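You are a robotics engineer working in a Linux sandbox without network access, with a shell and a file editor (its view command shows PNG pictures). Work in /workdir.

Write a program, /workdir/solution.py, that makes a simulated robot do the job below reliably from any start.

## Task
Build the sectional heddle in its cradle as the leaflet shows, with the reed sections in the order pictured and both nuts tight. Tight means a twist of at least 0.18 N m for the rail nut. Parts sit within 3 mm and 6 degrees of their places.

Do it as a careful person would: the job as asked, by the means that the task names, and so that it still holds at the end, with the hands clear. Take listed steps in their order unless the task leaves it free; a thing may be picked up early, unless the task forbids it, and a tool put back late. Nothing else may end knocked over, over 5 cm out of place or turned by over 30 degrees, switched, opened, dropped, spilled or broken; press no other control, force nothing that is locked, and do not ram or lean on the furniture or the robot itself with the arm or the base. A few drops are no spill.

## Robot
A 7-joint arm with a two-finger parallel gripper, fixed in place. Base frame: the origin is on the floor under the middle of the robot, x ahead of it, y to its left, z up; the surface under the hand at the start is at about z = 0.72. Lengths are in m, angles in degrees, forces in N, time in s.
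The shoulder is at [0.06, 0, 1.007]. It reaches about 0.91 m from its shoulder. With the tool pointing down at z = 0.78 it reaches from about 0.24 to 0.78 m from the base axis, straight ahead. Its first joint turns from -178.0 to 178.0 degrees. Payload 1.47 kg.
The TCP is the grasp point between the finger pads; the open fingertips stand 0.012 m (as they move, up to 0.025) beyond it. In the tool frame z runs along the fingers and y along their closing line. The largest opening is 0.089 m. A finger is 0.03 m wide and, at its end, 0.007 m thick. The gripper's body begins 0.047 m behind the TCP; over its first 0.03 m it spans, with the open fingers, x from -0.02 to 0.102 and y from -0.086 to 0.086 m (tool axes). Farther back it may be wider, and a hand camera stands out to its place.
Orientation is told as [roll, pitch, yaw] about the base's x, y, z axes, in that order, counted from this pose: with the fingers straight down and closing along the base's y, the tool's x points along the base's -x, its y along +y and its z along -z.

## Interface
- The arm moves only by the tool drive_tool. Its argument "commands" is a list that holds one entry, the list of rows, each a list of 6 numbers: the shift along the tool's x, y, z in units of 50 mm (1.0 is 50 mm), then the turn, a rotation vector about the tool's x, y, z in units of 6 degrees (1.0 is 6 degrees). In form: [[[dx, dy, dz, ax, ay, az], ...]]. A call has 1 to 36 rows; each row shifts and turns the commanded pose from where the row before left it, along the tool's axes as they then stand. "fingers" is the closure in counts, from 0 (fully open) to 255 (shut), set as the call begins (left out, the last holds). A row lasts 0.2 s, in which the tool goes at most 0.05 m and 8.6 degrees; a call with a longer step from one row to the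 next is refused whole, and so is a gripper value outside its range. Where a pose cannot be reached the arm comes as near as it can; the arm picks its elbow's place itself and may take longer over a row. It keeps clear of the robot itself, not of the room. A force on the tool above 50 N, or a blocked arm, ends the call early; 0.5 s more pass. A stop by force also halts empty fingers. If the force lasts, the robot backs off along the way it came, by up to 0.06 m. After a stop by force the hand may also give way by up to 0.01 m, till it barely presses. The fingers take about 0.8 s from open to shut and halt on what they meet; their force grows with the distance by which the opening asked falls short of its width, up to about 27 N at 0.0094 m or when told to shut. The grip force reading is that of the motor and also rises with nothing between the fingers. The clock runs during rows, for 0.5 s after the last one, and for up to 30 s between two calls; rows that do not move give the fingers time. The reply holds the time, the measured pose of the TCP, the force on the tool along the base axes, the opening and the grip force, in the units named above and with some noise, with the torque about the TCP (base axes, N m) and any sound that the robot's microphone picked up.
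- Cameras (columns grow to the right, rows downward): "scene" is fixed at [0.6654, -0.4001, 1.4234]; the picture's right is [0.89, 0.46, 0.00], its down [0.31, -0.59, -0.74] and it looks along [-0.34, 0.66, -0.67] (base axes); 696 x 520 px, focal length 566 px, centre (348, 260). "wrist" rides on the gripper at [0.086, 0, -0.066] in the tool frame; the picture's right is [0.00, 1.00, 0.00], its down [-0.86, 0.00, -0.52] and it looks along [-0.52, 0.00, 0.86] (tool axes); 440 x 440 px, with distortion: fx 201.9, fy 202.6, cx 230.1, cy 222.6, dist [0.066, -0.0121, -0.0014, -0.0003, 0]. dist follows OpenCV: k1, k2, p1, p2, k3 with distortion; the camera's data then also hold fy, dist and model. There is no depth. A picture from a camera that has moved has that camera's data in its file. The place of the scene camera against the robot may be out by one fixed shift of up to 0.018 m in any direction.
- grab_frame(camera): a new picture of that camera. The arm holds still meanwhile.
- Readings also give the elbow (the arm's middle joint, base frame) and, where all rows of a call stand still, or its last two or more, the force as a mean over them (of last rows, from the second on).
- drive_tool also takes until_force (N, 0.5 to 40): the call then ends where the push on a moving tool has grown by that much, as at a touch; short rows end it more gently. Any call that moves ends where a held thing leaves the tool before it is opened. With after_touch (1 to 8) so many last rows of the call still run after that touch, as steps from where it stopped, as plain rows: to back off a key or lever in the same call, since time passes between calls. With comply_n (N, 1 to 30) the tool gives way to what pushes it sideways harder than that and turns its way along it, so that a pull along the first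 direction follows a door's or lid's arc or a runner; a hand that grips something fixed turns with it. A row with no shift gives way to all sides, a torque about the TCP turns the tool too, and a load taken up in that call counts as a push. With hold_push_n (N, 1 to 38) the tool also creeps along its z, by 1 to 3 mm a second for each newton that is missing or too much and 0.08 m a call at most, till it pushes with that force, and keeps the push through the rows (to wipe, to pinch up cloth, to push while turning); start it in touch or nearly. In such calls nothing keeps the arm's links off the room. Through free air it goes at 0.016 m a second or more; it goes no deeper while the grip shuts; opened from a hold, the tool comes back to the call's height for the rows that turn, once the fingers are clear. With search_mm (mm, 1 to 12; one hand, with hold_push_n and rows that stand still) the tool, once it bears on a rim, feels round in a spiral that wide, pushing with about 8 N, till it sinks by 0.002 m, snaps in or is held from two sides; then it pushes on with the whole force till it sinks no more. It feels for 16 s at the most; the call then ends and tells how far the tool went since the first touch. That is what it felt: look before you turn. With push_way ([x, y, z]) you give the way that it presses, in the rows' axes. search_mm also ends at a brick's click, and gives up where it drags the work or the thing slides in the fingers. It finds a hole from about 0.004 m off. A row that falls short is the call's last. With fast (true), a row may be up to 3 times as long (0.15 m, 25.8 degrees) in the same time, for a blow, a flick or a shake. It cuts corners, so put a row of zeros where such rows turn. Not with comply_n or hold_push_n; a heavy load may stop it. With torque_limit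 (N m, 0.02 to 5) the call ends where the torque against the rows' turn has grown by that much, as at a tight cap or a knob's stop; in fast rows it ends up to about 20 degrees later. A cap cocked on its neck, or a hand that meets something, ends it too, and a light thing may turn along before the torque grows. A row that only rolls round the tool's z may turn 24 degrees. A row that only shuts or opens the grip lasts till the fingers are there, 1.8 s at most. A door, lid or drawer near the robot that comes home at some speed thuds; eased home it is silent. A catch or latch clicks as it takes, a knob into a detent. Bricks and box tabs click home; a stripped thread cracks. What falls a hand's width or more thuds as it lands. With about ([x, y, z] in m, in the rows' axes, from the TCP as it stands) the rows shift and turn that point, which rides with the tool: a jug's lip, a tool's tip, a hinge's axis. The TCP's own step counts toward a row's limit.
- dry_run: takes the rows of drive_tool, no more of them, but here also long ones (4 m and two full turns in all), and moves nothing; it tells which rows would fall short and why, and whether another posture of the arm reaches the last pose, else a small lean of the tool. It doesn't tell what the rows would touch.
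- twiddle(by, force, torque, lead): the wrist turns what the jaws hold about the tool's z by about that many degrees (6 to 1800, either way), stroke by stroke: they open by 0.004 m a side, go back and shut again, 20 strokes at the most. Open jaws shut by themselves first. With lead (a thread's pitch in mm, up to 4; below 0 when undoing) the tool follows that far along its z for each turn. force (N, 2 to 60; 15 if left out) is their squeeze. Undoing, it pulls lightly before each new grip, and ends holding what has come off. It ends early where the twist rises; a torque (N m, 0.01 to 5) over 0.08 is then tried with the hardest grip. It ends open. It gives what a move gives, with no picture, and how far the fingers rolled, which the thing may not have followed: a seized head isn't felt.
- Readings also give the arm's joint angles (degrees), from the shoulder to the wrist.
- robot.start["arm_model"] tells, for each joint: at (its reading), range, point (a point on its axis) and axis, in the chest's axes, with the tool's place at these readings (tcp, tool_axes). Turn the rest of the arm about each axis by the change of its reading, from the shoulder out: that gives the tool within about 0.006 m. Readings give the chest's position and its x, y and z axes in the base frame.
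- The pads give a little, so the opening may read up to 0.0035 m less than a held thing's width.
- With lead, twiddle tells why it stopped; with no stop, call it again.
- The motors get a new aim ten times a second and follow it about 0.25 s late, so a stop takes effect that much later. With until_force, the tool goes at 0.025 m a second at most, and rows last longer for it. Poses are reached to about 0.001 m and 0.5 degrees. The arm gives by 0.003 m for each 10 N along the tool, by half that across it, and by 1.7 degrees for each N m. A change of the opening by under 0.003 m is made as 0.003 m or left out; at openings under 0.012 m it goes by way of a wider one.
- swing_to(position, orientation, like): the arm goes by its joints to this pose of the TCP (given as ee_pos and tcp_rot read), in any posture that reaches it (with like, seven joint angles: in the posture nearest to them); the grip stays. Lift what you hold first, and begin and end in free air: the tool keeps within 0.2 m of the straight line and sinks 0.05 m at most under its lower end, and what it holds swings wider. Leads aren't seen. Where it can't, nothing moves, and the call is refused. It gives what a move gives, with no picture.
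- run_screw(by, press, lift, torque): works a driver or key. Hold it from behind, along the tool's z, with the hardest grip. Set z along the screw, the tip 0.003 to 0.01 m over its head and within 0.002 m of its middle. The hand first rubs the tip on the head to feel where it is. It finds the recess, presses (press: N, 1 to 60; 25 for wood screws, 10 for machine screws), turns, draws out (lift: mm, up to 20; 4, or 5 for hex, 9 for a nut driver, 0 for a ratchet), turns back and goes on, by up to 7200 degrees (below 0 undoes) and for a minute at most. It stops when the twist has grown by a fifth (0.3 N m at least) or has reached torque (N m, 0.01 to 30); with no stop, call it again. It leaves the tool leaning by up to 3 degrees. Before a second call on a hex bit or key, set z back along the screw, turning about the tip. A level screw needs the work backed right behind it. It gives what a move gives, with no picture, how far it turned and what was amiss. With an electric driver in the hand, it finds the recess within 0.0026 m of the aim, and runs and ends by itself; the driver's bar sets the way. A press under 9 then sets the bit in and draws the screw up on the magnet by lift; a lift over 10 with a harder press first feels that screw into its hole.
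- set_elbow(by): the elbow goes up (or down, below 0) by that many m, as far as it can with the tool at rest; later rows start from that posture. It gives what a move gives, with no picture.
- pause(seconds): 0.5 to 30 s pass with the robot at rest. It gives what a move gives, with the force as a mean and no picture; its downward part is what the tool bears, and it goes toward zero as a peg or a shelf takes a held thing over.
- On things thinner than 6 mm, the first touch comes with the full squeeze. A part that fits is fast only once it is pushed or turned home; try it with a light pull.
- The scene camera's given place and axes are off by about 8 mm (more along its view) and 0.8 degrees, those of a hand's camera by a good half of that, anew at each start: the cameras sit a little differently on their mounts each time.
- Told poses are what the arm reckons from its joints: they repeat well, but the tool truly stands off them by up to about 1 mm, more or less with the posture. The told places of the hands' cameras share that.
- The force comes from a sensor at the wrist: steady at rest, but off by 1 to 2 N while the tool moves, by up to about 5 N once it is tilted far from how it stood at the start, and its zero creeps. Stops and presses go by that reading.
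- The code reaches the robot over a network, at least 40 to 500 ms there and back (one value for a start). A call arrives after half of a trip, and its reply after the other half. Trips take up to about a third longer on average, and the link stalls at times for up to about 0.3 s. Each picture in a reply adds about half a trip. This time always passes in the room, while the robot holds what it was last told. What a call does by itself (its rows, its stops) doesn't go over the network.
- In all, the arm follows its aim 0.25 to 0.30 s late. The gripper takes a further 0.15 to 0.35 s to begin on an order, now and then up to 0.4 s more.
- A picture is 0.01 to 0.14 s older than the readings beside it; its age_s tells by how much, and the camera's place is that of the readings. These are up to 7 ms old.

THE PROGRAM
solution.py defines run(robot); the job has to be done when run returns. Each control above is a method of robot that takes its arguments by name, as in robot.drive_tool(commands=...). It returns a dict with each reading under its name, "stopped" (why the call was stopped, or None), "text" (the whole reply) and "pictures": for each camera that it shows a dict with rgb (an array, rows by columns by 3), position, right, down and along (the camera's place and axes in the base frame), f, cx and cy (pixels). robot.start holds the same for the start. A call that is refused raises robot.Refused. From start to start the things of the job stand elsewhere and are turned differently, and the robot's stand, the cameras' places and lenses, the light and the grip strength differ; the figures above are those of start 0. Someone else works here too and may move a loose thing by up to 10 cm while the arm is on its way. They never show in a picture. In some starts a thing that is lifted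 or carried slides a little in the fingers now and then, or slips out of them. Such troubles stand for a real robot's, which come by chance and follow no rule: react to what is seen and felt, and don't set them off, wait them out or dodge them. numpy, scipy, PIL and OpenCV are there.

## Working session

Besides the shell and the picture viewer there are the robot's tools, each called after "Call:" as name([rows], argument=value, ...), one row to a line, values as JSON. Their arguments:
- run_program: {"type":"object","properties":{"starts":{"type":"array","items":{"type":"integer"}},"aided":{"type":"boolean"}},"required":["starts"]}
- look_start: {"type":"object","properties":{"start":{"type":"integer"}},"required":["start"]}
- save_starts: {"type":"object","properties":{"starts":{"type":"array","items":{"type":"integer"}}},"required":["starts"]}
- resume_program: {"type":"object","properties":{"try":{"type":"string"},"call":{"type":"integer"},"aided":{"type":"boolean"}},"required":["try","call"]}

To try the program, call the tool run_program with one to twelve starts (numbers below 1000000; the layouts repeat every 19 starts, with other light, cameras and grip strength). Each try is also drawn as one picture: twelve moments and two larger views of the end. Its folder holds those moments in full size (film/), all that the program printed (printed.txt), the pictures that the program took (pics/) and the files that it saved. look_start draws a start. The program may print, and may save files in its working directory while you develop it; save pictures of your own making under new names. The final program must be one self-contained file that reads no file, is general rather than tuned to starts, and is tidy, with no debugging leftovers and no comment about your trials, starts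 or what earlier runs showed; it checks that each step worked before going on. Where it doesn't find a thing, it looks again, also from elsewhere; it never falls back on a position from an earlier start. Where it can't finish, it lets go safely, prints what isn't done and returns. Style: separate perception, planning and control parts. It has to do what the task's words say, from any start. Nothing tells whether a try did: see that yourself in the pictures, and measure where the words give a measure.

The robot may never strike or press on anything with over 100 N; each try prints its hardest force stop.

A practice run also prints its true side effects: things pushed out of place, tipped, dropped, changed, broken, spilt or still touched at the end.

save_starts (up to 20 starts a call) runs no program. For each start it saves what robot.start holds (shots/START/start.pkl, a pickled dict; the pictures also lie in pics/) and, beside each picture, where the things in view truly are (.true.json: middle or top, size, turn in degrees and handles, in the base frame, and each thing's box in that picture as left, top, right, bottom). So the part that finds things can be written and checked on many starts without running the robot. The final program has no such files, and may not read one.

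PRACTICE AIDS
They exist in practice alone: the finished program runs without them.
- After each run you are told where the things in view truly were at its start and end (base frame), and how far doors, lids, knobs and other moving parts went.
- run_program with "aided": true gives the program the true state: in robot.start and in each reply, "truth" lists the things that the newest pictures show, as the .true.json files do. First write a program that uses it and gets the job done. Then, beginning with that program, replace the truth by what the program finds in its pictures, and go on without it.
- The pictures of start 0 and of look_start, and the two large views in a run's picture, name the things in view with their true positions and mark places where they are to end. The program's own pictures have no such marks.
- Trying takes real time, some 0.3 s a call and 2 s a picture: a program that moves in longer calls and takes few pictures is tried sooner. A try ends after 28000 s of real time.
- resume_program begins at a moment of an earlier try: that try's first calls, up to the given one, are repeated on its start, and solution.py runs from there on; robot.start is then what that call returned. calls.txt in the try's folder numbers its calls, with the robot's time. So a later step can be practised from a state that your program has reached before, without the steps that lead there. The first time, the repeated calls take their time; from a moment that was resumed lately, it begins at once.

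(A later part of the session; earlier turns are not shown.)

```bash
cd /workdir && cat src/c_vision.py
```

```text
# ======================================================================================
# Perception: pictures, edge search and edge fit
# ======================================================================================

class Camera:
    """Holds how a camera truly sits, relative to its told pose."""

    def __init__(self, on_hand):
        self.on_hand, self.error = on_hand, np.eye(4)


class View:
    """One picture, with the poses of its camera and of the hand."""

    def __init__(self, picture, camera, gap, tool=None):
        self.rgb, self.camera = np.asarray(picture["rgb"], np.uint8), camera
        axes = np.array([picture["right"], picture["down"], picture["along"]]).T
        self.told = frame(Rotation.from_matrix(axes).as_matrix(), picture["position"])
        self.tool = self.told @ inv(CAMERA_ON_TOOL) if camera.on_hand else tool
        self.focal = np.array([picture["f"], picture.get("fy", picture["f"])])
        self.centre = np.array([picture["cx"], picture["cy"]]) - 0.5
        self.lens = np.array(picture.get("dist", np.zeros(5)), float)
        self.size = np.array(self.rgb.shape[1::-1])
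        self.hand = finger_solids(gap) + (HAND_BODY[:1] if camera.on_hand else HAND_BODY + [HAND_CAMERA])
        lab = cv2.cvtColor(self.rgb.astype(np.float32) / 255, cv2.COLOR_RGB2Lab)
        self.lab = cv2.GaussianBlur(lab, (0, 0), 0.6)

    @property
    def pose(self):
        return self.told @ self.camera.error

    def pixels(self, points):
        """Where points given in the camera's own frame fall in the picture."""
        flat = np.clip(points[..., :2] / np.maximum(points[..., 2:], 1e-4), -1.45, 1.45)
        x, y = flat[..., 0], flat[..., 1]
        k1, k2, p1, p2, k3 = self.lens.tolist()
        r2 = x * x + y * y
        gain = 1 + r2 * (k1 + r2 * (k2 + r2 * k3))
        bent = np.stack([x * gain + 2 * p1 * x * y + p2 * (r2 + 2 * x * x),
                         y * gain + 2 * p2 * x * y + p1 * (r2 + 2 * y * y)], -1)
        return bent * self.focal + self.centre

    def project(self, points):
        return self.pixels(moved(inv(self.pose), points))

    def rays(self, pixels):
        matrix = np.array([[self.focal[0], 0, self.centre[0]], [0, self.focal[1], self.centre[1]], [0, 0, 1]])
        flat = cv2.undistortPointsIter(np.array(pixels, float)[:, None], matrix, self.lens, None, None, (3, 20, 1e-9))
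        return unit(np.c_[flat[:, 0], np.ones(len(flat))])

    def inside(self, pixels, border=4):
        return ((pixels >= border) & (pixels <= self.size - 1 - border)).all(-1)

    def edges(self):
        field = edge_field(self.lab, 2).astype(np.complex64)
        return np.dstack([field.real, field.imag])

    def edge_match(self, pixels, normals):
        """From 0 to 1, how clearly edges with these normals run through the pixels."""
        found, doubled = sample(self.edges, pixels), (normals @ [1, 1j]) ** 2
        return np.maximum(found[..., 0] * doubled.real + found[..., 1] * doubled.imag, 0)

    def open_area(self):
        """A picture that is 1 where the hand does not block the view."""
        mask = np.ones(self.rgb.shape[:2], np.uint8)
        for solid in self.hand:
            points = moved(inv(self.pose) @ self.tool, solid.skin(15 * MM))
            points = points[points[:, 2] > 5 * MM]
            if len(points) > 2:
                cv2.fillConvexPoly(mask, cv2.convexHull(self.pixels(points).round().astype(np.int32)), 0)
        return cv2.erode(mask, np.ones((9, 9), np.uint8))

    def hidden(self, points, parts, own=None):
        """Which of the points (base frame) lie behind the hand or one of the parts."""
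        bodies = [(self.tool, self.hand, 0.7 * MM)]
        bodies += [(part.pose_in(self), part.shape.solids, -0.1 * MM if part is own else 0.5 * MM) for part in parts]
        hidden = np.zeros(len(points), bool)
        for pose, solids, margin in bodies:
            local, eye = moved(inv(pose), points), moved(inv(pose), self.pose[:3, 3])
            sight = unit(local - eye)
            for solid in solids:
                reach = solid.middle - eye
                near = ~hidden & (reach @ reach - (sight @ reach) ** 2 < (solid.radius + 2 * MM) ** 2)
                if near.any():
                    hidden[near] = solid.hides(local[near], eye, margin)
        return hidden


def sample(image, pixels):
    pixels = np.asarray(pixels, np.float32)
    return cv2.remap(image, pixels[..., 0], pixels[..., 1], cv2.INTER_LINEAR, borderMode=cv2.BORDER_REPLICATE)


def edge_field(lab, floor):
    """Edge strength (0 to 1) as the size of a complex number whose angle is twice that of the edge's normal."""
    slope = cv2.Sobel(lab, cv2.CV_32F, 1, 0, scale=1 / 8) + 1j * cv2.Sobel(lab, cv2.CV_32F, 0, 1, scale=1 / 8)
    return (slope ** 2).sum(2) / ((np.abs(slope) ** 2).sum(2) + floor ** 2)


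def balanced(tangents, weights):
    """Weights that add up to 1 and keep a part's long edges from drowning out its short ones."""
    ways = np.abs(tangents).argmax(1)
    weights = weights / np.sqrt(np.bincount(ways, weights)[ways] + 5)
    return weights / weights.sum()


def draw_by(weights, count):
    """Evenly spread indices, each as often as its weight asks."""
    return np.searchsorted(np.cumsum(weights), (np.arange(count) + 0.5) / count * weights.sum())


class TableMap:
    """Edges that several views agree on, in level planes over a stretch of the table."""

    def __init__(self, views, origin, half_size, cell=2 * MM):
        self.views, self.origin, self.cell = views, origin, cell
        self.low = -np.array(half_size)
        self.xs, self.ys = np.meshgrid(*[np.arange(-half, half, cell) for half in half_size])
        self.padded = [fft.next_fast_len(n + int(0.2 / cell)) for n in self.xs.shape]
        self.masks, self.spectra = [view.open_area() for view in views], {}

    def _spectrum(self, z):
        if z not in self.spectra:
            total, weights = 0, 0.5 if len(self.views) > 1 else 1e-3
            points = np.dstack([self.xs, self.ys, np.full(self.xs.shape, z)])
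            for view, mask in zip(self.views, self.masks):
                pixels = view.pixels(moved(inv(view.pose) @ self.origin, points))
                du, dv = np.gradient(pixels, axis=1), np.gradient(pixels, axis=0)
                detail = np.abs(du[..., 0] * dv[..., 1] - du[..., 1] * dv[..., 0]) / np.maximum(
                    np.maximum(norm(du, axis=2), norm(dv, axis=2)), 1e-6)
                weight = np.minimum(detail / self.cell * 2 * MM, 1.2) ** 2 * view.inside(pixels) * sample(mask, pixels)
                total, weights = total + weight * edge_field(sample(view.lab, pixels), 2.5), weights + weight
            self.spectra[z] = fft.fft2((total / weights).astype(np.complex64), self.padded)
        return self.spectra[z]

    def search(self, shape, base=0.0, count=6):
        """The likeliest poses of a part that stands at this height over the table, the best first."""
        points, tangents = shape.points[shape.telling], shape.tangents[shape.telling]
        spots = (points[:, 0] + 1j * points[:, 1]) / self.cell
        normals = -(tangents[:, 0] + 1j * tangents[:, 1]) ** 2 * balanced(tangents, np.ones(len(points)))
        levels = (points[:, 2] + base).round(4)
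        yaws = [0.0] if shape.is_round else np.linspace(0, np.pi, int(np.pi * np.abs(spots).max() / 1.2), False)
        best, best_yaw = np.full(self.xs.shape, -1.0), np.zeros(self.xs.shape)
        for yaw in yaws:
            spin, product = np.exp(1j * yaw), 0
            for z in np.unique(levels):
                at, pattern = spots[levels == z] * spin, np.zeros(self.padded, np.complex64)
                np.add.at(pattern, (at.imag.round().astype(int), at.real.round().astype(int)),
                          normals[levels == z] * spin ** 2)
                product = product + self._spectrum(z) * np.conj(fft.fft2(pattern))
            score = fft.ifft2(product).real[:best.shape[0], :best.shape[1]]
            best_yaw[score > best] = yaw
            best = np.maximum(best, score)
        found = []
        for _ in range(count):
            i = np.unravel_index(best.argmax(), best.shape)
            found.append(self.origin @ upright(self.xs[i], self.ys[i], base, best_yaw[i]))
            best[np.hypot(self.xs - self.xs[i], self.ys - self.ys[i]) < 15 * MM] = -1
        return found


def tints(lab):
    """Lab's a and b relative to the brightness, which light and shade hardly change."""
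    return 100 * lab[..., 1:] / (lab[..., :1] + 16)


def likeness(tint, wanted):
    return np.exp(-0.5 * (((tint - np.array(wanted)) / (6, 11)) ** 2).sum(-1))


class SpaceMap:
    """Edges and colours that several views agree on, in the free space over the table."""

    CELL, SIZE, LEVELS = 3 * MM, (48, 150, 347), 11
    WAYS = np.array([way[:3, 0] for way in dome(22 * DEG) if way[2, 0] > 0 or way[1, 0] >= 0], np.float32)

    def __init__(self, views, origin, parts):
        self.origin = origin @ shift(-0.52, -0.24, 0)
        self.places = (np.indices(self.SIZE, np.float32)[::-1] * self.CELL).reshape(3, -1).T
        self.free = self._free_cells(parts)
        self.sights, self.weights = [], np.full(len(self.places), 0.7, np.float32)
        tensor, (i, j) = np.zeros((len(self.places), 6), np.float32), np.triu_indices(3)
        for view in views:
            to_camera = (inv(view.pose) @ self.origin).astype(np.float32)
            points = moved(to_camera, self.places)
            near = np.flatnonzero((np.abs(points[:, :2]).max(1) < 1.1 * points[:, 2]) & (norm(points, axis=1) < 0.45))
            points, pixels = points[near], view.pixels(points[near])
            u, v = np.clip(pixels.round(), 0, view.size - 1).astype(np.int16).T
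            weight = view.inside(pixels) * view.open_area()[v, u] * np.minimum(0.22 / norm(points, axis=1), 1) ** 2
            field = edge_field(cv2.GaussianBlur(view.lab, (0, 0), 1), 2).astype(np.complex64)
            flat = (points[:, :1] + 1j * points[:, 1:2]) / points[:, 2:]
            across = (to_camera[0, :3] + 1j * to_camera[1, :3] - flat * to_camera[2, :3]) / np.sqrt(1 + abs(flat) ** 2 / 2)
            tensor[near] -= ((weight * field[v, u].conj())[:, None] * across[:, i] * across[:, j]).real
            self.weights[near] += weight
            self.sights.append((view, near.astype(np.int32), u, v, weight))
        tensor *= np.where(i == j, 1, 2).astype(np.float32)
        self.edges = [self._marks(9 * tensor @ (way[i] * way[j])) for way in self.WAYS]

    def _free_cells(self, parts):
        free, numbers = np.ones(len(self.places), bool), np.arange(len(self.places)).reshape(self.SIZE)
        for part in parts:
            pose = inv(self.origin) @ part.pose
            for solid in part.shape.solids:
                corners = np.maximum(moved(pose, solid.corners)[:, ::-1] / self.CELL, 1).astype(int)
                near = numbers[tuple(map(slice, corners.min(0) - 1, corners.max(0) + 3))].ravel()
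                free[near[solid.clearance(moved(inv(pose), self.places[near])) < 2 * MM]] = False
        return free

    def _marks(self, sums):
        """Marks from 0 to 4; each cell takes the best one next to it."""
        marks = np.clip(self.free * sums / self.weights, 0, 4).astype(np.uint8)
        return ndimage.maximum_filter(marks.reshape(self.SIZE), 2).ravel()

    def _colour(self, tint):
        sums = np.zeros(len(self.places), np.float32)
        for view, near, u, v, weight in self.sights:
            sums[near] += weight * likeness(tints(view.lab), tint)[v, u]
        return self._marks(8 * sums)

    def search(self, shape, tint, attitudes, count=12):
        """The likeliest poses of a part that rests on or just over the table in one of these attitudes."""
        sides = [shape.edges_from(eye) for eye in np.eye(3)[:2]]
        points, tangents = (np.vstack([side[k] for side in sides]) for k in (0, 1))
        chosen = draw_by(balanced(tangents, np.ones(len(points))), 43)
        points, tangents, colour = np.vstack([points[chosen], shape.core(20)]), tangents[chosen], self._colour(tint)
        strides = np.array([1, self.SIZE[2], self.SIZE[1] * self.SIZE[2]])
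        length = self.LEVELS * strides[2]
        best, which, starts = np.zeros(length, np.uint8), np.zeros(length, int), []
        for number, attitude in enumerate(attitudes):
            starts.append(shift(*-moved(attitude, points).min(0)) @ attitude)
            cells = (moved(starts[-1], points) / self.CELL + 0.5).astype(int)
            cells[:, 2] = np.minimum(cells[:, 2], self.SIZE[0] - self.LEVELS - 2)
            layers = [self.edges[way] for way in np.abs(tangents @ attitude[:3, :3].T @ self.WAYS.T).argmax(1)]
            score = np.zeros(length, np.uint8)
            for first, layer in itertools.zip_longest(cells @ strides, layers, fillvalue=colour):
                score += layer[first:first + length]
            better = np.flatnonzero(score > best)
            best[better], which[better] = score[better], number
        found = []
        for cell in np.argsort(~best, kind="stable")[:5000]:
            pose = self.origin @ shift(*self.places[cell] - self.CELL / 2) @ starts[which[cell]]
            if len(found) < count and all(norm(moved(pose - other, shape.middle)) > 7 * MM for other in found):
                found.append(pose)
        return found


class Outline:
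    """The edge points of one part that one view should show."""

    def __init__(self, part, view, parts):
        self.part, self.view = part, view
        pose = part.pose_in(view)
        self.points, self.tangents, self.ids = part.shape.edges_from(moved(inv(pose), view.pose[:3, 3]))
        pixels, normals, gain = self.drawn()
        keep = view.inside(pixels) & (gain * part.shape.spacing > 0.5)
        keep[keep] = ~view.hidden(moved(pose, self.points[keep]), {part, *parts}, part)
        self.points, self.tangents, self.ids = self.points[keep], self.tangents[keep], self.ids[keep]
        pixels, normals = pixels[keep], normals[keep]
        self.weights = np.minimum(gain[keep] * part.shape.spacing / 3, 1)
        if len(pixels):
            i, j = cKDTree(pixels).query_pairs(5, output_type="ndarray").T
            apart = np.abs(((pixels[i] - pixels[j]) * normals[i]).sum(1))
            crowded = ((self.ids[i] != self.ids[j]) & (apart > 0.4) & (apart < 2.2)
                       & (np.abs((normals[i] * normals[j]).sum(1)) > 0.9))
            self.weights[np.unique(np.r_[i[crowded], j[crowded]])] *= 0.25

    def in_camera(self):
        return inv(self.view.pose) @ self.part.pose_in(self.view)

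    def drawn(self):
        """Pixels, normals and pixels per metre along the edge."""
        pose = self.in_camera()
        pixels = self.view.pixels(moved(pose, self.points))
        along = (self.view.pixels(moved(pose, self.points + 1e-4 * self.tangents)) - pixels) / 1e-4
        return pixels, unit(along) @ [[0, 1], [-1, 0]], norm(along, axis=1)

    def measure(self, reach):
        """For each point: how many pixels off the nearest good edge lies, and its contrast (0 for none)."""
        pixels, normals, _ = self.drawn()
        steps = np.arange(-np.ceil(4 * reach + 3), np.ceil(4 * reach + 3) + 1) / 2
        across = pixels[:, None] + steps[None, :, None] * normals[:, None]
        along = (normals @ [[0, -1], [1, 0]])[:, None]
        before, middle, after = (sample(self.view.lab, across + k * along) for k in (-1, 0, 1))
        profile = (before + middle + after) / 3
        slope = norm(profile[:, 2:] - profile[:, :-2], axis=2)
        askew = norm(after - before, axis=2)[:, 2:-2] / 2
        left, peak, right = slope[:, :-2], slope[:, 1:-1], slope[:, 2:]
        offsets = steps[2:-2] + 0.25 * (right - left) / np.maximum(2 * peak - left - right, 1e-6)
        real = (peak > left) & (peak >= right) & (peak > 1.2) & (askew < 0.7 * peak)
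        merit = real * peak / (peak + 6) * np.exp(-0.5 * np.minimum((offsets / reach) ** 2, 50))
        pick = np.arange(len(pixels)), merit.argmax(1)
        return np.where(real[pick], offsets[pick], 0), peak[pick] * real[pick]

    def slopes(self):
        """How the points move along their normals with the part's pose, and with the camera's."""
        pose = self.in_camera()
        points = moved(pose, self.points)
        pixels, normals, _ = self.drawn()
        by_camera = np.stack([((self.view.pixels(points + step) - pixels) * normals).sum(1)
                              for step in np.eye(3) * 1e-5], 1) / 1e-5
        by_part = by_camera @ pose[:3, :3]
        return np.c_[by_part, np.cross(self.points, by_part)], -np.c_[by_camera, np.cross(points, by_camera)]


def outlines(part, views, parts):
    return [outline for outline in (Outline(part, view, parts) for view in views) if len(outline.points) > 3]


def support(part, views, parts):
    """The share of a part's outline that the pictures bear out; 0 if too little of it is in sight."""
    seen = outlines(part, views, parts)
    if sum(outline.weights.sum() for outline in seen) < 10:
        return 0.0
    offsets, contrast = np.hstack([outline.measure(1.0) for outline in seen])
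    weights = balanced(np.vstack([o.tangents for o in seen]), np.concatenate([o.weights for o in seen]))
    return weights @ ((np.abs(offsets) < 1.0) & (contrast > 2))


def fit(leeway, views, parts, reaches=(3, 2, 1.5, 1, 1, 0.8), also=()):
    """Moves parts and cameras till the outlines lie on the pictures' edges.

    leeway maps each part or camera that may move to the spread allowed in its six freedoms: in level axes
    for a part, or in the tool's while it is held. The parts in also are matched but stay put."""
    free = list(leeway)
    slot = {thing: slice(6 * k, 6 * k + 6) for k, thing in enumerate(free)}
    stiffness = np.zeros((6 * len(free), 6 * len(free)))
    for thing in free:
        axes = np.eye(4) if isinstance(thing, Camera) else thing.pose if thing.held else inv(levelled(thing.pose)) @ thing.pose
        root = np.kron(np.eye(2), axes[:3, :3]) / leeway[thing][:, None]
        stiffness[slot[thing], slot[thing]] = root.T @ root
    travelled = np.zeros(6 * len(free))
    for number, reach in enumerate(reaches):
        if number % 3 == 0:
            seen = [o for part in [*free, *also] if isinstance(part, Part) for o in outlines(part, views, parts)]
        normal, pull = stiffness.copy(), -stiffness @ travelled
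        for outline in seen:
            offsets, contrast = outline.measure(reach)
            weights = outline.weights * contrast / (contrast + 4) / (1 + (offsets / (0.5 * reach)) ** 2) ** 2 / 0.5 ** 2
            slopes = np.zeros((len(offsets), len(travelled)))
            for thing, slope in zip((outline.part, outline.view.camera), outline.slopes()):
                if thing in slot:
                    slopes[:, slot[thing]] = slope
            normal += slopes.T @ (weights[:, None] * slopes)
            pull += slopes.T @ (weights * offsets)
        step = np.linalg.solve(normal, pull)
        travelled += step
        for thing in free:
            if isinstance(thing, Part):
                thing.pose = thing.pose @ twist(step[slot[thing]])
            else:
                thing.error = thing.error @ twist(step[slot[thing]])


def shake(part, views, parts):
    """Tries random poses in a shrinking range, which gets a rough pose past the wrong edges."""
    random, pivot, tries = np.random.default_rng(0), part.shape.middle, 600
    levers = np.array([norm(np.delete(part.shape.cloud - pivot, k, 1), axis=1).max() for k in range(3)])
    spread = np.r_[np.full(3, 2.5 * MM), 4 * MM / levers * (1, 1, 1e-6 if part.shape.is_round else 1)]
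    for scale in 0.75 ** np.arange(7):
        steps = random.normal(size=(tries, 6)) * spread * scale * (np.arange(tries) > 0)[:, None]
        spins, scores = Rotation.from_rotvec(steps[:, 3:]).as_matrix(), np.zeros(tries)
        shifts = steps[:, :3] + pivot - spins @ pivot
        seen = outlines(part, views, parts)
        if not seen:
            return
        weights = balanced(np.vstack([o.tangents for o in seen]), np.concatenate([o.weights for o in seen]))
        shares = np.bincount(draw_by(weights, 400), minlength=len(weights))
        for outline, share in zip(seen, np.split(shares, np.cumsum([len(o.points) for o in seen]))):
            if share.any():
                points = outline.points[share > 0] @ spins.transpose(0, 2, 1) + shifts[:, None]
                pixels = outline.view.pixels(moved(outline.in_camera(), points).astype(np.float32))
                scores += outline.view.edge_match(pixels, outline.drawn()[1][share > 0]) @ share[share > 0]
        part.pose = part.pose @ frame(spins[scores.argmax()], shifts[scores.argmax()])
    fit({part: spread / 2}, views, parts, reaches=(1.5, 1, 1))


def spreads(x, y, z, roll, pitch, yaw):
    """Six spreads from millimetres and degrees."""
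    return np.array([x * MM, y * MM, z * MM, roll * DEG, pitch * DEG, yaw * DEG])


CAMERA_LEEWAY = spreads(10, 10, 20, 1, 1, 1)


def match_features(views):
    """For pairs of views: the two views and the rays, in each camera's frame, to features that both show."""
    sift, matcher, features = cv2.SIFT_create(contrastThreshold=0.02), cv2.BFMatcher(), []
    for view in views:
        keys, codes = sift.detectAndCompute(cv2.cvtColor(view.rgb, cv2.COLOR_RGB2GRAY),
                                            cv2.erode(view.open_area(), np.ones((31, 31), np.uint8)))
        if len(keys) > 10:
            features.append((view, view.rays(np.array([key.pt for key in keys]) - 0.25), codes))
    matches = []
    for (a, rays_a, codes_a), (b, rays_b, codes_b) in itertools.combinations(features, 2):
        good = [m for m, rival in matcher.knnMatch(codes_a, codes_b, k=2) if m.distance < 0.75 * rival.distance]
        if good and distance(a.told, b.told) > 30 * MM:
            matches.append((a, b, rays_a[[m.queryIdx for m in good]], rays_b[[m.trainIdx for m in good]]))
    return matches


def calibrate(camera, matches):
    """Finds how the hand's camera sits from how features move between views."""
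    def misses(vector):
        error, rows = twist(vector), [vector / CAMERA_LEEWAY * 0.3]
        for a, b, rays_a, rays_b in matches:
            motion = inv(a.told @ error) @ b.told @ error
            turned, base = rays_b @ motion[:3, :3].T, unit(motion[:3, 3])
            plane_a, plane_b = np.cross(base, rays_a), np.cross(base, turned)
            rows.append(a.focal[0] * (plane_a * turned).sum(1) / np.sqrt((plane_a ** 2 + plane_b ** 2).sum(1)))
        return np.concatenate(rows)

    vector = np.zeros(6)
    for scale in (3, 1, 0.4):
        vector = least_squares(misses, vector, loss="cauchy", f_scale=scale, x_scale=0.01).x
    camera.error = twist(vector)


def triangulate(matches):
    """The places (base frame) of the matched features whose rays meet."""
    points = [np.zeros((0, 3))]
    for a, b, rays_a, rays_b in matches:
        rays_a, rays_b = rays_a @ a.pose[:3, :3].T, rays_b @ b.pose[:3, :3].T
        base, normals = (b.pose - a.pose)[:3, 3], np.cross(rays_a, rays_b)
        ranges = (np.cross(base, rays_b) * normals).sum(1) / np.maximum((normals ** 2).sum(1), 1e-9)
        good = (norm(normals, axis=1) > 0.12) & (np.abs(unit(normals) @ base) < 1.5 * MM) & (ranges > 0)
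        points.append((a.pose[:3, 3] + ranges[:, None] * rays_a)[good])
    return np.vstack(points)
```

```bash
cd /workdir && cat src/d_scene.py
```

```text
# ======================================================================================
# Perception: finding and following the things on the table
# ======================================================================================

TABLE_HEIGHT = 0.72
ON_TABLE = spreads(3, 3, 0.7, 0.1, 0.1, 3)
AT_KNOWN_HEIGHT = spreads(3, 3, 0.05, 0.05, 0.05, 3)
NEARLY_KNOWN = spreads(1, 1, 0.02, 0.02, 0.02, 0.4)
IN_FINGERS = spreads(0.3, 1, 0.05, 0.8, 0.15, 0.15)
ON_THREAD = spreads(1, 1, 3, 0.3, 0.3, 0.1)
SEATED = spreads(1, 1, 0.3, 1, 0.5, 0.5)
BORNE_OUT, SURE = 0.42, 0.65
STOCK = {CRADLE: ("cradle", 1), STUDDED_RAIL: ("studded rail", 1), GROOVED_RAIL: ("grooved rail", 1),
         REED: ("reed", 8), RACK: ("rack", 2), POST: ("post", 2), NUT: ("nut", 2)}
LEAFLET_ORDER = ("blue", "white", "yellow", "yellow", "white", "blue")
REED_NAMES = ("blue reed", "white reed", "yellow reed", "red reed")
TINTS = {**dict(zip(REED_NAMES, [(6, -48), (3, 13), (9, 70), (74, 55)])),
         "post": (29, 48), "nut": (14, 70), "studded rail": (14, 43), "grooved rail": (13, 48)}
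U = spreads(1, 1, 1, 1, 1, 1)  # DEV


def colours_at(views, points, parts=(), own=None):
    """The Lab colours of these points (base frame) in all views that show them."""
    colours = [np.zeros((0, 3))]
    for view in views:
        pixels = view.project(points)
        colours.append(sample(view.lab, pixels[None])[0][view.inside(pixels) & ~view.hidden(points, parts, own)])
    return np.vstack(colours)


def tint_of(part, views, parts):
    """None if too little is in sight. Glare washes a reed out, so its most vivid spots count."""
    spots = part.shape.core(80)
    if part.shape is REED:
        xs, ys = np.linspace(-16, 16, 7) * MM, span(REED_THICKNESS / 2)
        spots = (block(xs, ys, np.array([19.5, 90, 95]) * MM) + block(xs, [0], [REED_HEIGHT])
                 + block(span(REED_WIDTH / 2), [0], np.array([89, 92, 95]) * MM))
    found = tints(colours_at(views, moved(part.pose, spots), [part] * (part.shape is REED) + parts, part))
    if len(found) < 6:
        return None
    vividness = norm(found - TINTS["white reed"], axis=1)
    return np.median(found[vividness >= np.quantile(vividness, 0.6 * (part.shape is REED))], axis=0)


def attitudes_of(shape):
    """The ways in which a part may lie, up to a flip. A rail is only ever carried along the cradle."""
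    if shape in (STUDDED_RAIL, GROOVED_RAIL):
        return [frame(axes) for axes in Rotation.from_euler("ZYX", block(
            np.arange(-30, 31, 1.5), np.arange(-7.5, 8, 1.5), np.arange(-105, 106, 7.5)), degrees=True).as_matrix()]
    spins = [turn("y", np.pi / 2) @ turn("z", k * 18 * DEG) for k in range(1 if shape.is_round else 10)]
    return [way @ spin for way in dome(15 * DEG if shape is NUT else 6 * DEG) for spin in spins]


def put_down(shape, pose, table, axis):
    """The nearest pose in which the part rests on the table with this axis of its own plumb."""
    local = inv(table) @ pose
    up = local[:3, axis] * np.sign(local[2, axis])
    righted = twist(np.r_[0, 0, 0, unit(np.cross(up, (0, 0, 1))) * np.arccos(min(up[2], 1))]) @ frame(local[:3, :3])
    across = moved(local, shape.middle) - moved(righted, shape.middle)
    return table @ shift(*across[:2], -moved(righted, shape.cloud)[:, 2].min()) @ righted


def rested(part, table, tolerance=3 * MM):
    """The pose of a part that was found in free attitude: turned about its own axis, as far as that changes
    nothing, so that it lies on its +x or -y side, and flat on the table where it nearly is."""
    pose, shape = part.pose, part.shape
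    if shape is POST and pose[2, 2] < 0:
        pose = pose @ shape.flip
    if shape.is_round:
        pose = pose @ turn("z", np.arctan2(-pose[2, 1], -pose[2, 0]))
    elif shape is REED and pose[2, 0] > pose[2, 1]:
        pose = pose @ turn("z", np.pi)
    flat = put_down(shape, pose, table, np.abs(pose[2, :3]).argmax())
    if norm(moved(flat, shape.cloud) - moved(pose, shape.cloud), axis=1).max() < tolerance:
        return flat
    return shift(z=max(0, -moved(inv(table) @ pose, shape.cloud)[:, 2].min())) @ pose


def looks_like_cradle(pose, views):
    """The cradle is a slate-blue strip with wood on both sides."""
    xs = np.linspace(-0.12, 0.12, 25)
    strips = [colours_at(views, moved(pose, np.c_[xs, y + 0 * xs, 0 * xs]))[:, 2] for y in (0, 0.047, -0.047)]
    if min(map(len, strips)) < 4:
        return False
    middle, left, right = map(np.median, strips)
    return middle < 10 and min(left, right) > middle + 8


def facing_robot(pose):
    """The pose or its half turn, whichever has its y axis away from the robot."""
    return pose if pose[:2, 1] @ pose[:2, 3] > 0 else pose @ turn("z", np.pi)


def spot_cradle(view):
    """The cradle's rough pose, or None."""
    table = TableMap([view], shift(0.2, 0, TABLE_HEIGHT), (0.65, 0.85), cell=3 * MM)
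    for pose in table.search(CRADLE, count=25):
        if looks_like_cradle(pose, [view]):
            return facing_robot(pose)
    return None


def overlaps(part, other):
    if part.shape is other.shape and norm(part.centre - other.centre) < 7 * MM:
        return True
    top = moved(inv(other.pose) @ part.pose, part.shape.points[part.shape.telling])
    return any((solid.clearance(top) < 0.9 * MM).mean() > 0.05 for solid in other.shape.solids)


def clearances(part, other, points):
    """How far these points of a part keep from another part."""
    points = moved(inv(other.pose) @ part.pose, points)
    return np.min([solid.clearance(points) for solid in other.shape.solids], axis=0)


def pierces(part, other):
    """Whether a part reaches into another by more than errors explain; a reed's tenon may be in a slot."""
    points = part.shape.cloud[part.shape.cloud[:, 2] >= TENON * (part.shape is REED)]
    return (clearances(part, other, points) < -2.5 * MM).mean() > 0.06


def seats_in(cradle, rail=None, top_rail=None):
    """The heddle's seats in the leaflet's order. Where a rail is not yet in place, its seat stands in for it."""
    bottom = Seat("studded rail", STUDDED_RAIL, cradle, shift(z=CRADLE_FLOOR), CRADLE_WALL)
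    rail, height = rail or bottom, STUDDED_HEIGHT + POST_HEIGHT
    reeds = [Seat(f"{colour} reed", REED, rail, shift(x, 0, STUDDED_HEIGHT - TENON), TENON)
             for colour, x in zip(LEAFLET_ORDER, POCKET_XS)]
    posts = [Seat("post", POST, rail, shift(x, 0, STUDDED_HEIGHT), STUD_TOP - STUDDED_HEIGHT) for x in span(STUD_X)]
    top = Seat("grooved rail", GROOVED_RAIL, rail, shift(z=height), STUD_TOP - height)
    nuts = [Seat("nut", NUT, top_rail or top, shift(x, 0, GROOVED_HEIGHT), top.guided - GROOVED_HEIGHT)
            for x in span(STUD_X)]
    return [bottom, *reeds[::-1], *posts, top, *nuts]


class Bench:
    """What is known of the things on the table."""

    def __init__(self, origin):
        self.origin, self.parts = origin, []

    def shaped(self, shape):
        return [part for part in self.parts if part.shape is shape]

    def others(self, part):
        return [other for other in self.parts if other is not part]

    def occupant(self, seat):
        return next((part for part in self.parts if seat.takes(part)), None)

    def seats(self):
        bases = self.shaped(CRADLE)
        for shape in STUDDED_RAIL, GROOVED_RAIL:
            if bases:
                rail = self.occupant(next(seat for seat in seats_in(*bases) if seat.shape is shape))
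                if rail and rail.pose[:3, 0] @ self.origin[:3, 0] < 0:
                    rail.pose = rail.pose @ turn("z", np.pi)
                bases.append(rail)
        return seats_in(*bases) if bases else []

    def loose(self, name=None):
        """The things, or those of this name, that are not part of the heddle yet."""
        fitted = [self.occupant(seat) for seat in self.seats()]
        return [part for part in self.parts if part not in fitted and part.shape in STOCK and name in (None, part.name)]

    def missing(self):
        """The names of the things that the job needs and that were not found."""
        needed = ["cradle", "leaflet", "rack", "rack"] + [seat.name for seat in seats_in(None)]
        return list((collections.Counter(needed) - collections.Counter(part.name for part in self.parts)).elements())

    def slots(self):
        return [Seat("reed", REED, rack, shift(0, y, SLOT_FLOOR), TENON) for rack in self.shaped(RACK) for y in SLOT_YS]

    def tint_for(self, name):
        """The tint that such a part has in this light, judged by the rails, posts and nuts found so far."""
        casts = [part.tint - TINTS[part.name] for part in self.parts if part.name in TINTS and part.shape is not REED]
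        return TINTS[name] + np.median(casts or [np.zeros(2)], axis=0)

    def admit(self, trials, views, least=BORNE_OUT):
        """Adds those of the trial parts that the views truly show, the surest first."""
        for share, part in sorted(((support(part, views, self.parts), part) for part in trials), key=lambda x: -x[0]):
            if share < least or not self.lacks(part.shape):
                break
            part.tint = tint_of(part, views, self.parts)
            if part.tint is None or any(overlaps(part, other) for other in self.parts):
                continue
            doubtful = share < SURE and part.name in (*REED_NAMES, "post", "nut")
            if not doubtful or likeness(part.tint, self.tint_for(part.name)) > 0.1:
                part.share = share  # DEV
                self.parts.append(part)
        self.name_reeds()

    def possible(self, trials):
        return [part for part in trials if not any(pierces(part, other) for other in self.parts)]

    def upright_trials(self, shape, poses, views):
        """Parts fitted to the views from the proposed poses; a nut may also be upside down."""
        trials = [Part(STOCK[shape][0], shape, pose) for pose in poses]
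        trials += [Part("nut", NUT, pose @ NUT.flip) for pose in poses if shape is NUT]
        trials = [part for part in trials if not any(overlaps(part, other) for other in self.parts)]
        for part in trials:
            fit({part: ON_TABLE}, views, self.parts, reaches=(2.5, 1.5, 1))
            if not part.standing:
                part.pose = rested(part, self.origin)
        return trials

    def name_reeds(self):
        """The kit has two reeds of each colour, which settles the doubtful ones."""
        reeds, names = self.shaped(REED), 2 * REED_NAMES
        misfits = [norm(reed.tint - TINTS[name]) ** 2 for reed in reeds for name in names]
        for i, k in zip(*linear_sum_assignment(np.reshape(misfits, (len(reeds), len(names))))):
            reeds[i].name = names[k]

    def lacks(self, shape):
        return len(self.shaped(shape)) < STOCK[shape][1]

    def search(self, shapes, views):
        """Looks all over the table for upright parts of these shapes. Small ones must show clearly."""
        table = TableMap(views, self.origin, (0.58, 0.32))
        for shape in filter(self.lacks, shapes):
            poses = table.search(shape, SLOT_FLOOR * (shape is REED), 4 + 2 * STOCK[shape][1] + 8 * shape.is_round)
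            least = SURE if shape in (REED, POST, NUT) else BORNE_OUT
            self.admit(self.possible(self.upright_trials(shape, poses, views)), views, least)
        self.refine(views)

    def search_fallen(self, views):
        """Looks for the parts that are still lacking, in any attitude."""
        shapes = {seat.name: seat.shape for seat in seats_in(None) if seat.name in self.missing()}
        space = shapes and SpaceMap(views, self.origin, self.parts)
        for name, shape in shapes.items():
            poses = space.search(shape, self.tint_for(name), attitudes_of(shape))
            trials = [Part(name, shape, pose) for pose in poses]
            trials += [Part(name, shape, pose @ shape.flip) for pose in poses if shape in (REED, NUT, GROOVED_RAIL)]
            for part in trials:
                shake(part, views, self.parts)
                propped = any(clearances(part, other, shape.cloud).min() < 2.5 * MM for other in self.parts)
                part.pose = rested(part, self.origin, 3 * MM if propped else 6 * MM)
                fit({part: AT_KNOWN_HEIGHT}, views, self.parts, reaches=(2, 1.5, 1))
            self.admit(self.possible(trials), views)

    def take_stock(self, views):
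        """Drops the things that are no longer where they were, and finds those that are lacking."""
        matches = match_features(views)
        if not self.parts:
            calibrate(views[0].camera, matches)
        gone = [part for part in self.loose() if not self.confirm(part, views, AT_KNOWN_HEIGHT)]
        self.parts = [part for part in self.parts if part not in gone]
        self.search([CRADLE], views)
        for cradle in self.shaped(CRADLE):
            self.origin = cradle.pose = facing_robot(cradle.pose)
        for seat in self.seats():
            if self.lacks(seat.shape) and not self.occupant(seat) and seat.base in self.parts:
                heights = np.arange(0, seat.guided, 2 * MM) if seat.shape is NUT else [0.0]
                self.admit(self.upright_trials(seat.shape, [seat.pose @ shift(z=z) for z in heights], views), views)
        self.search([STUDDED_RAIL, GROOVED_RAIL], views)
        if not self.shaped(LEAFLET):
            self.place_leaflet(triangulate(matches))
        self.search([REED, RACK, POST, NUT], views)
        self.admit(self.upright_trials(REED, [slot.pose for slot in self.slots()], views), views)
        if self.shaped(CRADLE):
            self.search_fallen(views)

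    def refine(self, views):
        """While the cradle is empty and no part has fallen, all things and the hand's camera are fitted together."""
        if not any(map(self.occupant, self.seats())) and all(part.standing for part in self.parts):
            leeway = {part: ON_TABLE for part in self.loose()}
            fit({**leeway, views[0].camera: CAMERA_LEEWAY / 3}, views, self.parts)

    def place_leaflet(self, points):
        """The leaflet leans behind the cradle; its print tells how far behind."""
        for part in self.parts:
            local = moved(inv(part.pose), points)
            points = points[np.min([solid.clearance(local) for solid in part.shape.solids], axis=0) > 10 * MM]
        x, y, z = moved(inv(self.origin), points).T
        feet = (y - z * np.tan(LEAFLET_LEAN))[(np.abs(x) < 0.3) & (z > 15 * MM)]
        feet = feet[(feet > 0.06) & (feet < 0.3)]
        if len(feet) > 4:
            foot = feet[(np.abs(feet[:, None] - feet) < 4 * MM).sum(1).argmax()]
            foot = np.median(feet[np.abs(feet - foot) < 5 * MM])
            print("leaflet", foot, (np.abs(feet - foot) < 5 * MM).sum(), len(feet))  # DEV
            self.parts.append(Part("leaflet", LEAFLET, self.origin @ shift(y=foot)))

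    def match(self, part, views, leeway, least=BORNE_OUT):
        """The part's pose as the views show it, or None if it is not about where it is thought to be."""
        pose, others = None, self.others(part)
        for reaches in (3, 2, 1.5, 1, 1, 0.8), (7, 5, 3.5, 2.5, 1.5, 1, 1, 0.8):
            trial = Part(part.name, part.shape, part.pose)
            fit({trial: leeway}, views, others, reaches)
            share = support(trial, views, others)
            print("   confirm" if leeway is not SEATED else "   shows", part.name, round(share, 2), untwist(inv(part.pose) @ trial.pose) / U, "wide" * (reaches[0] > 3)) if share or reaches[0] == 3 else None  # DEV
            if share >= least:
                pose, least = trial.pose, share + 0.15
            if share >= SURE:
                break
        return pose

    def shows(self, part, views):
        return self.match(part, views, SEATED) is not None

    def bears_out(self, seat, views):
        """Whether a seat of the finished heddle holds its part. A reed there shows few edges, but its colour."""
        part = self.occupant(seat)
        if seat.shape is not REED:
            return self.shows(part, views)
        tint = tint_of(part, views, self.parts)
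        return (tint is not None and min(REED_NAMES, key=lambda name: norm(tint - TINTS[name])) == seat.name
                and self.match(part, views, SEATED, BORNE_OUT / 2) is not None)

    def confirm(self, part, views, leeway):
        """Tells whether the part is about where it is thought to be. If so, updates it and all that it carries."""
        pose = self.match(part, views, leeway)
        if pose is not None:
            correction, carried = pose @ inv(part.pose), [part]
            for seat in self.seats():
                if seat.base in carried and self.occupant(seat):
                    carried.append(self.occupant(seat))
            for thing in carried:
                thing.pose = correction @ thing.pose
        return pose is not None


class Hold:
    """Follows a held part, which can slide and swivel between the pads.

    A grid of slides (swivel times lever, tool x, tool z) is scored in each picture. Near the last
    slide the scores add up over the pictures, so that edges of the background lose out; a slide elsewhere
    is believed only if it fits much better."""

    STEP = 0.75 * MM

    def __init__(self, part, grip, tool):
        offset = untwist(inv(tool) @ part.pose @ grip.tool) * (1, 0, 1, 0, 1, 0)
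        self.part, self.grip, self.gripped = part, grip, twist(offset) @ inv(grip.tool)
        part.pose, part.held = self.gripped, True
        self.lever = np.clip(norm(moved(self.gripped, part.shape.points) - grip.pads, axis=1).max(), 30 * MM, 100 * MM)
        self.slides = np.moveaxis(np.mgrid[-20:21, -14:15, -4:25], 0, -1) * self.STEP
        self.belief, self.evidence, self.counted = self.around(np.zeros(3)), 1.0, np.eye(4)

    def around(self, slide):
        doubt = (((self.slides - slide) / (1 * MM, 1 * MM, 0.1 * MM)) ** 2).sum(-1)
        return np.where(doubt < 7, -0.015 * doubt, -np.inf)

    def best(self, scores):
        return self.slides[np.unravel_index(scores.argmax(), scores.shape)]

    def pose_after(self, swivel, x, z):
        pads = shift(*self.grip.pads)
        return shift(x, 0, z) @ pads @ turn("y", swivel / self.lever) @ inv(pads) @ self.gripped

    def scores(self, view, parts):
        """How well each slide of the grid puts the part's outline on the picture's edges."""
        outline = Outline(self.part, view, parts)
        if len(outline.points) < 4:
            return np.zeros(self.belief.shape)
        in_plane = outline.slopes()[0][:, :3] @ self.part.pose[[0, 2], :3].T
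        weights = outline.weights * np.minimum(norm(in_plane, axis=1) * MM, 1) ** 2
        chosen = draw_by(weights, 100)
        normals, to_camera = outline.drawn()[1][chosen], inv(view.pose) @ view.tool
        shifts = self.slides[0, ..., 1:].reshape(-1, 1, 2) @ to_camera[:3, [0, 2]].T
        scores = []
        for swivel in self.slides[:, 0, 0, 0]:
            points = moved(to_camera @ self.pose_after(swivel, 0, 0), outline.points[chosen])
            scores.append(view.edge_match(view.pixels((points + shifts).astype(np.float32)), normals).mean(1))
        self.evidence = max(self.evidence, weights.sum())
        return np.reshape(scores, self.belief.shape) * weights.sum() / self.evidence

    def update(self, view, parts):
        scores = self.scores(view, parts)
        ways = (self.slides - self.best(self.belief)) / MM
        rivals = scores - 0.07 - norm(ways * (0.012, 0.02, 0.004), axis=-1)
        gain = rivals.max() - scores[np.isfinite(self.belief)].max()  # DEV
        if rivals.max() > scores[np.isfinite(self.belief)].max():
            self.belief = self.around(self.best(rivals)) + scores
        elif distance(view.tool, self.counted) > 10 * MM:
            self.belief, self.counted = self.belief + scores, view.tool
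        self.part.pose = self.pose_after(*self.best(self.belief))
        fit({self.part: IN_FINGERS}, [view], parts, reaches=(3, 1.5, 1, 0.8))
        print("   hold", self.best(self.belief) / MM, "SLID" if gain > 0 else "", np.round([gain, scores.ravel()[self.belief.argmax()], support(self.part, [view], parts)], 2), untwist(inv(self.pose_after(*self.best(self.belief))) @ self.part.pose) / U)  # DEV
```

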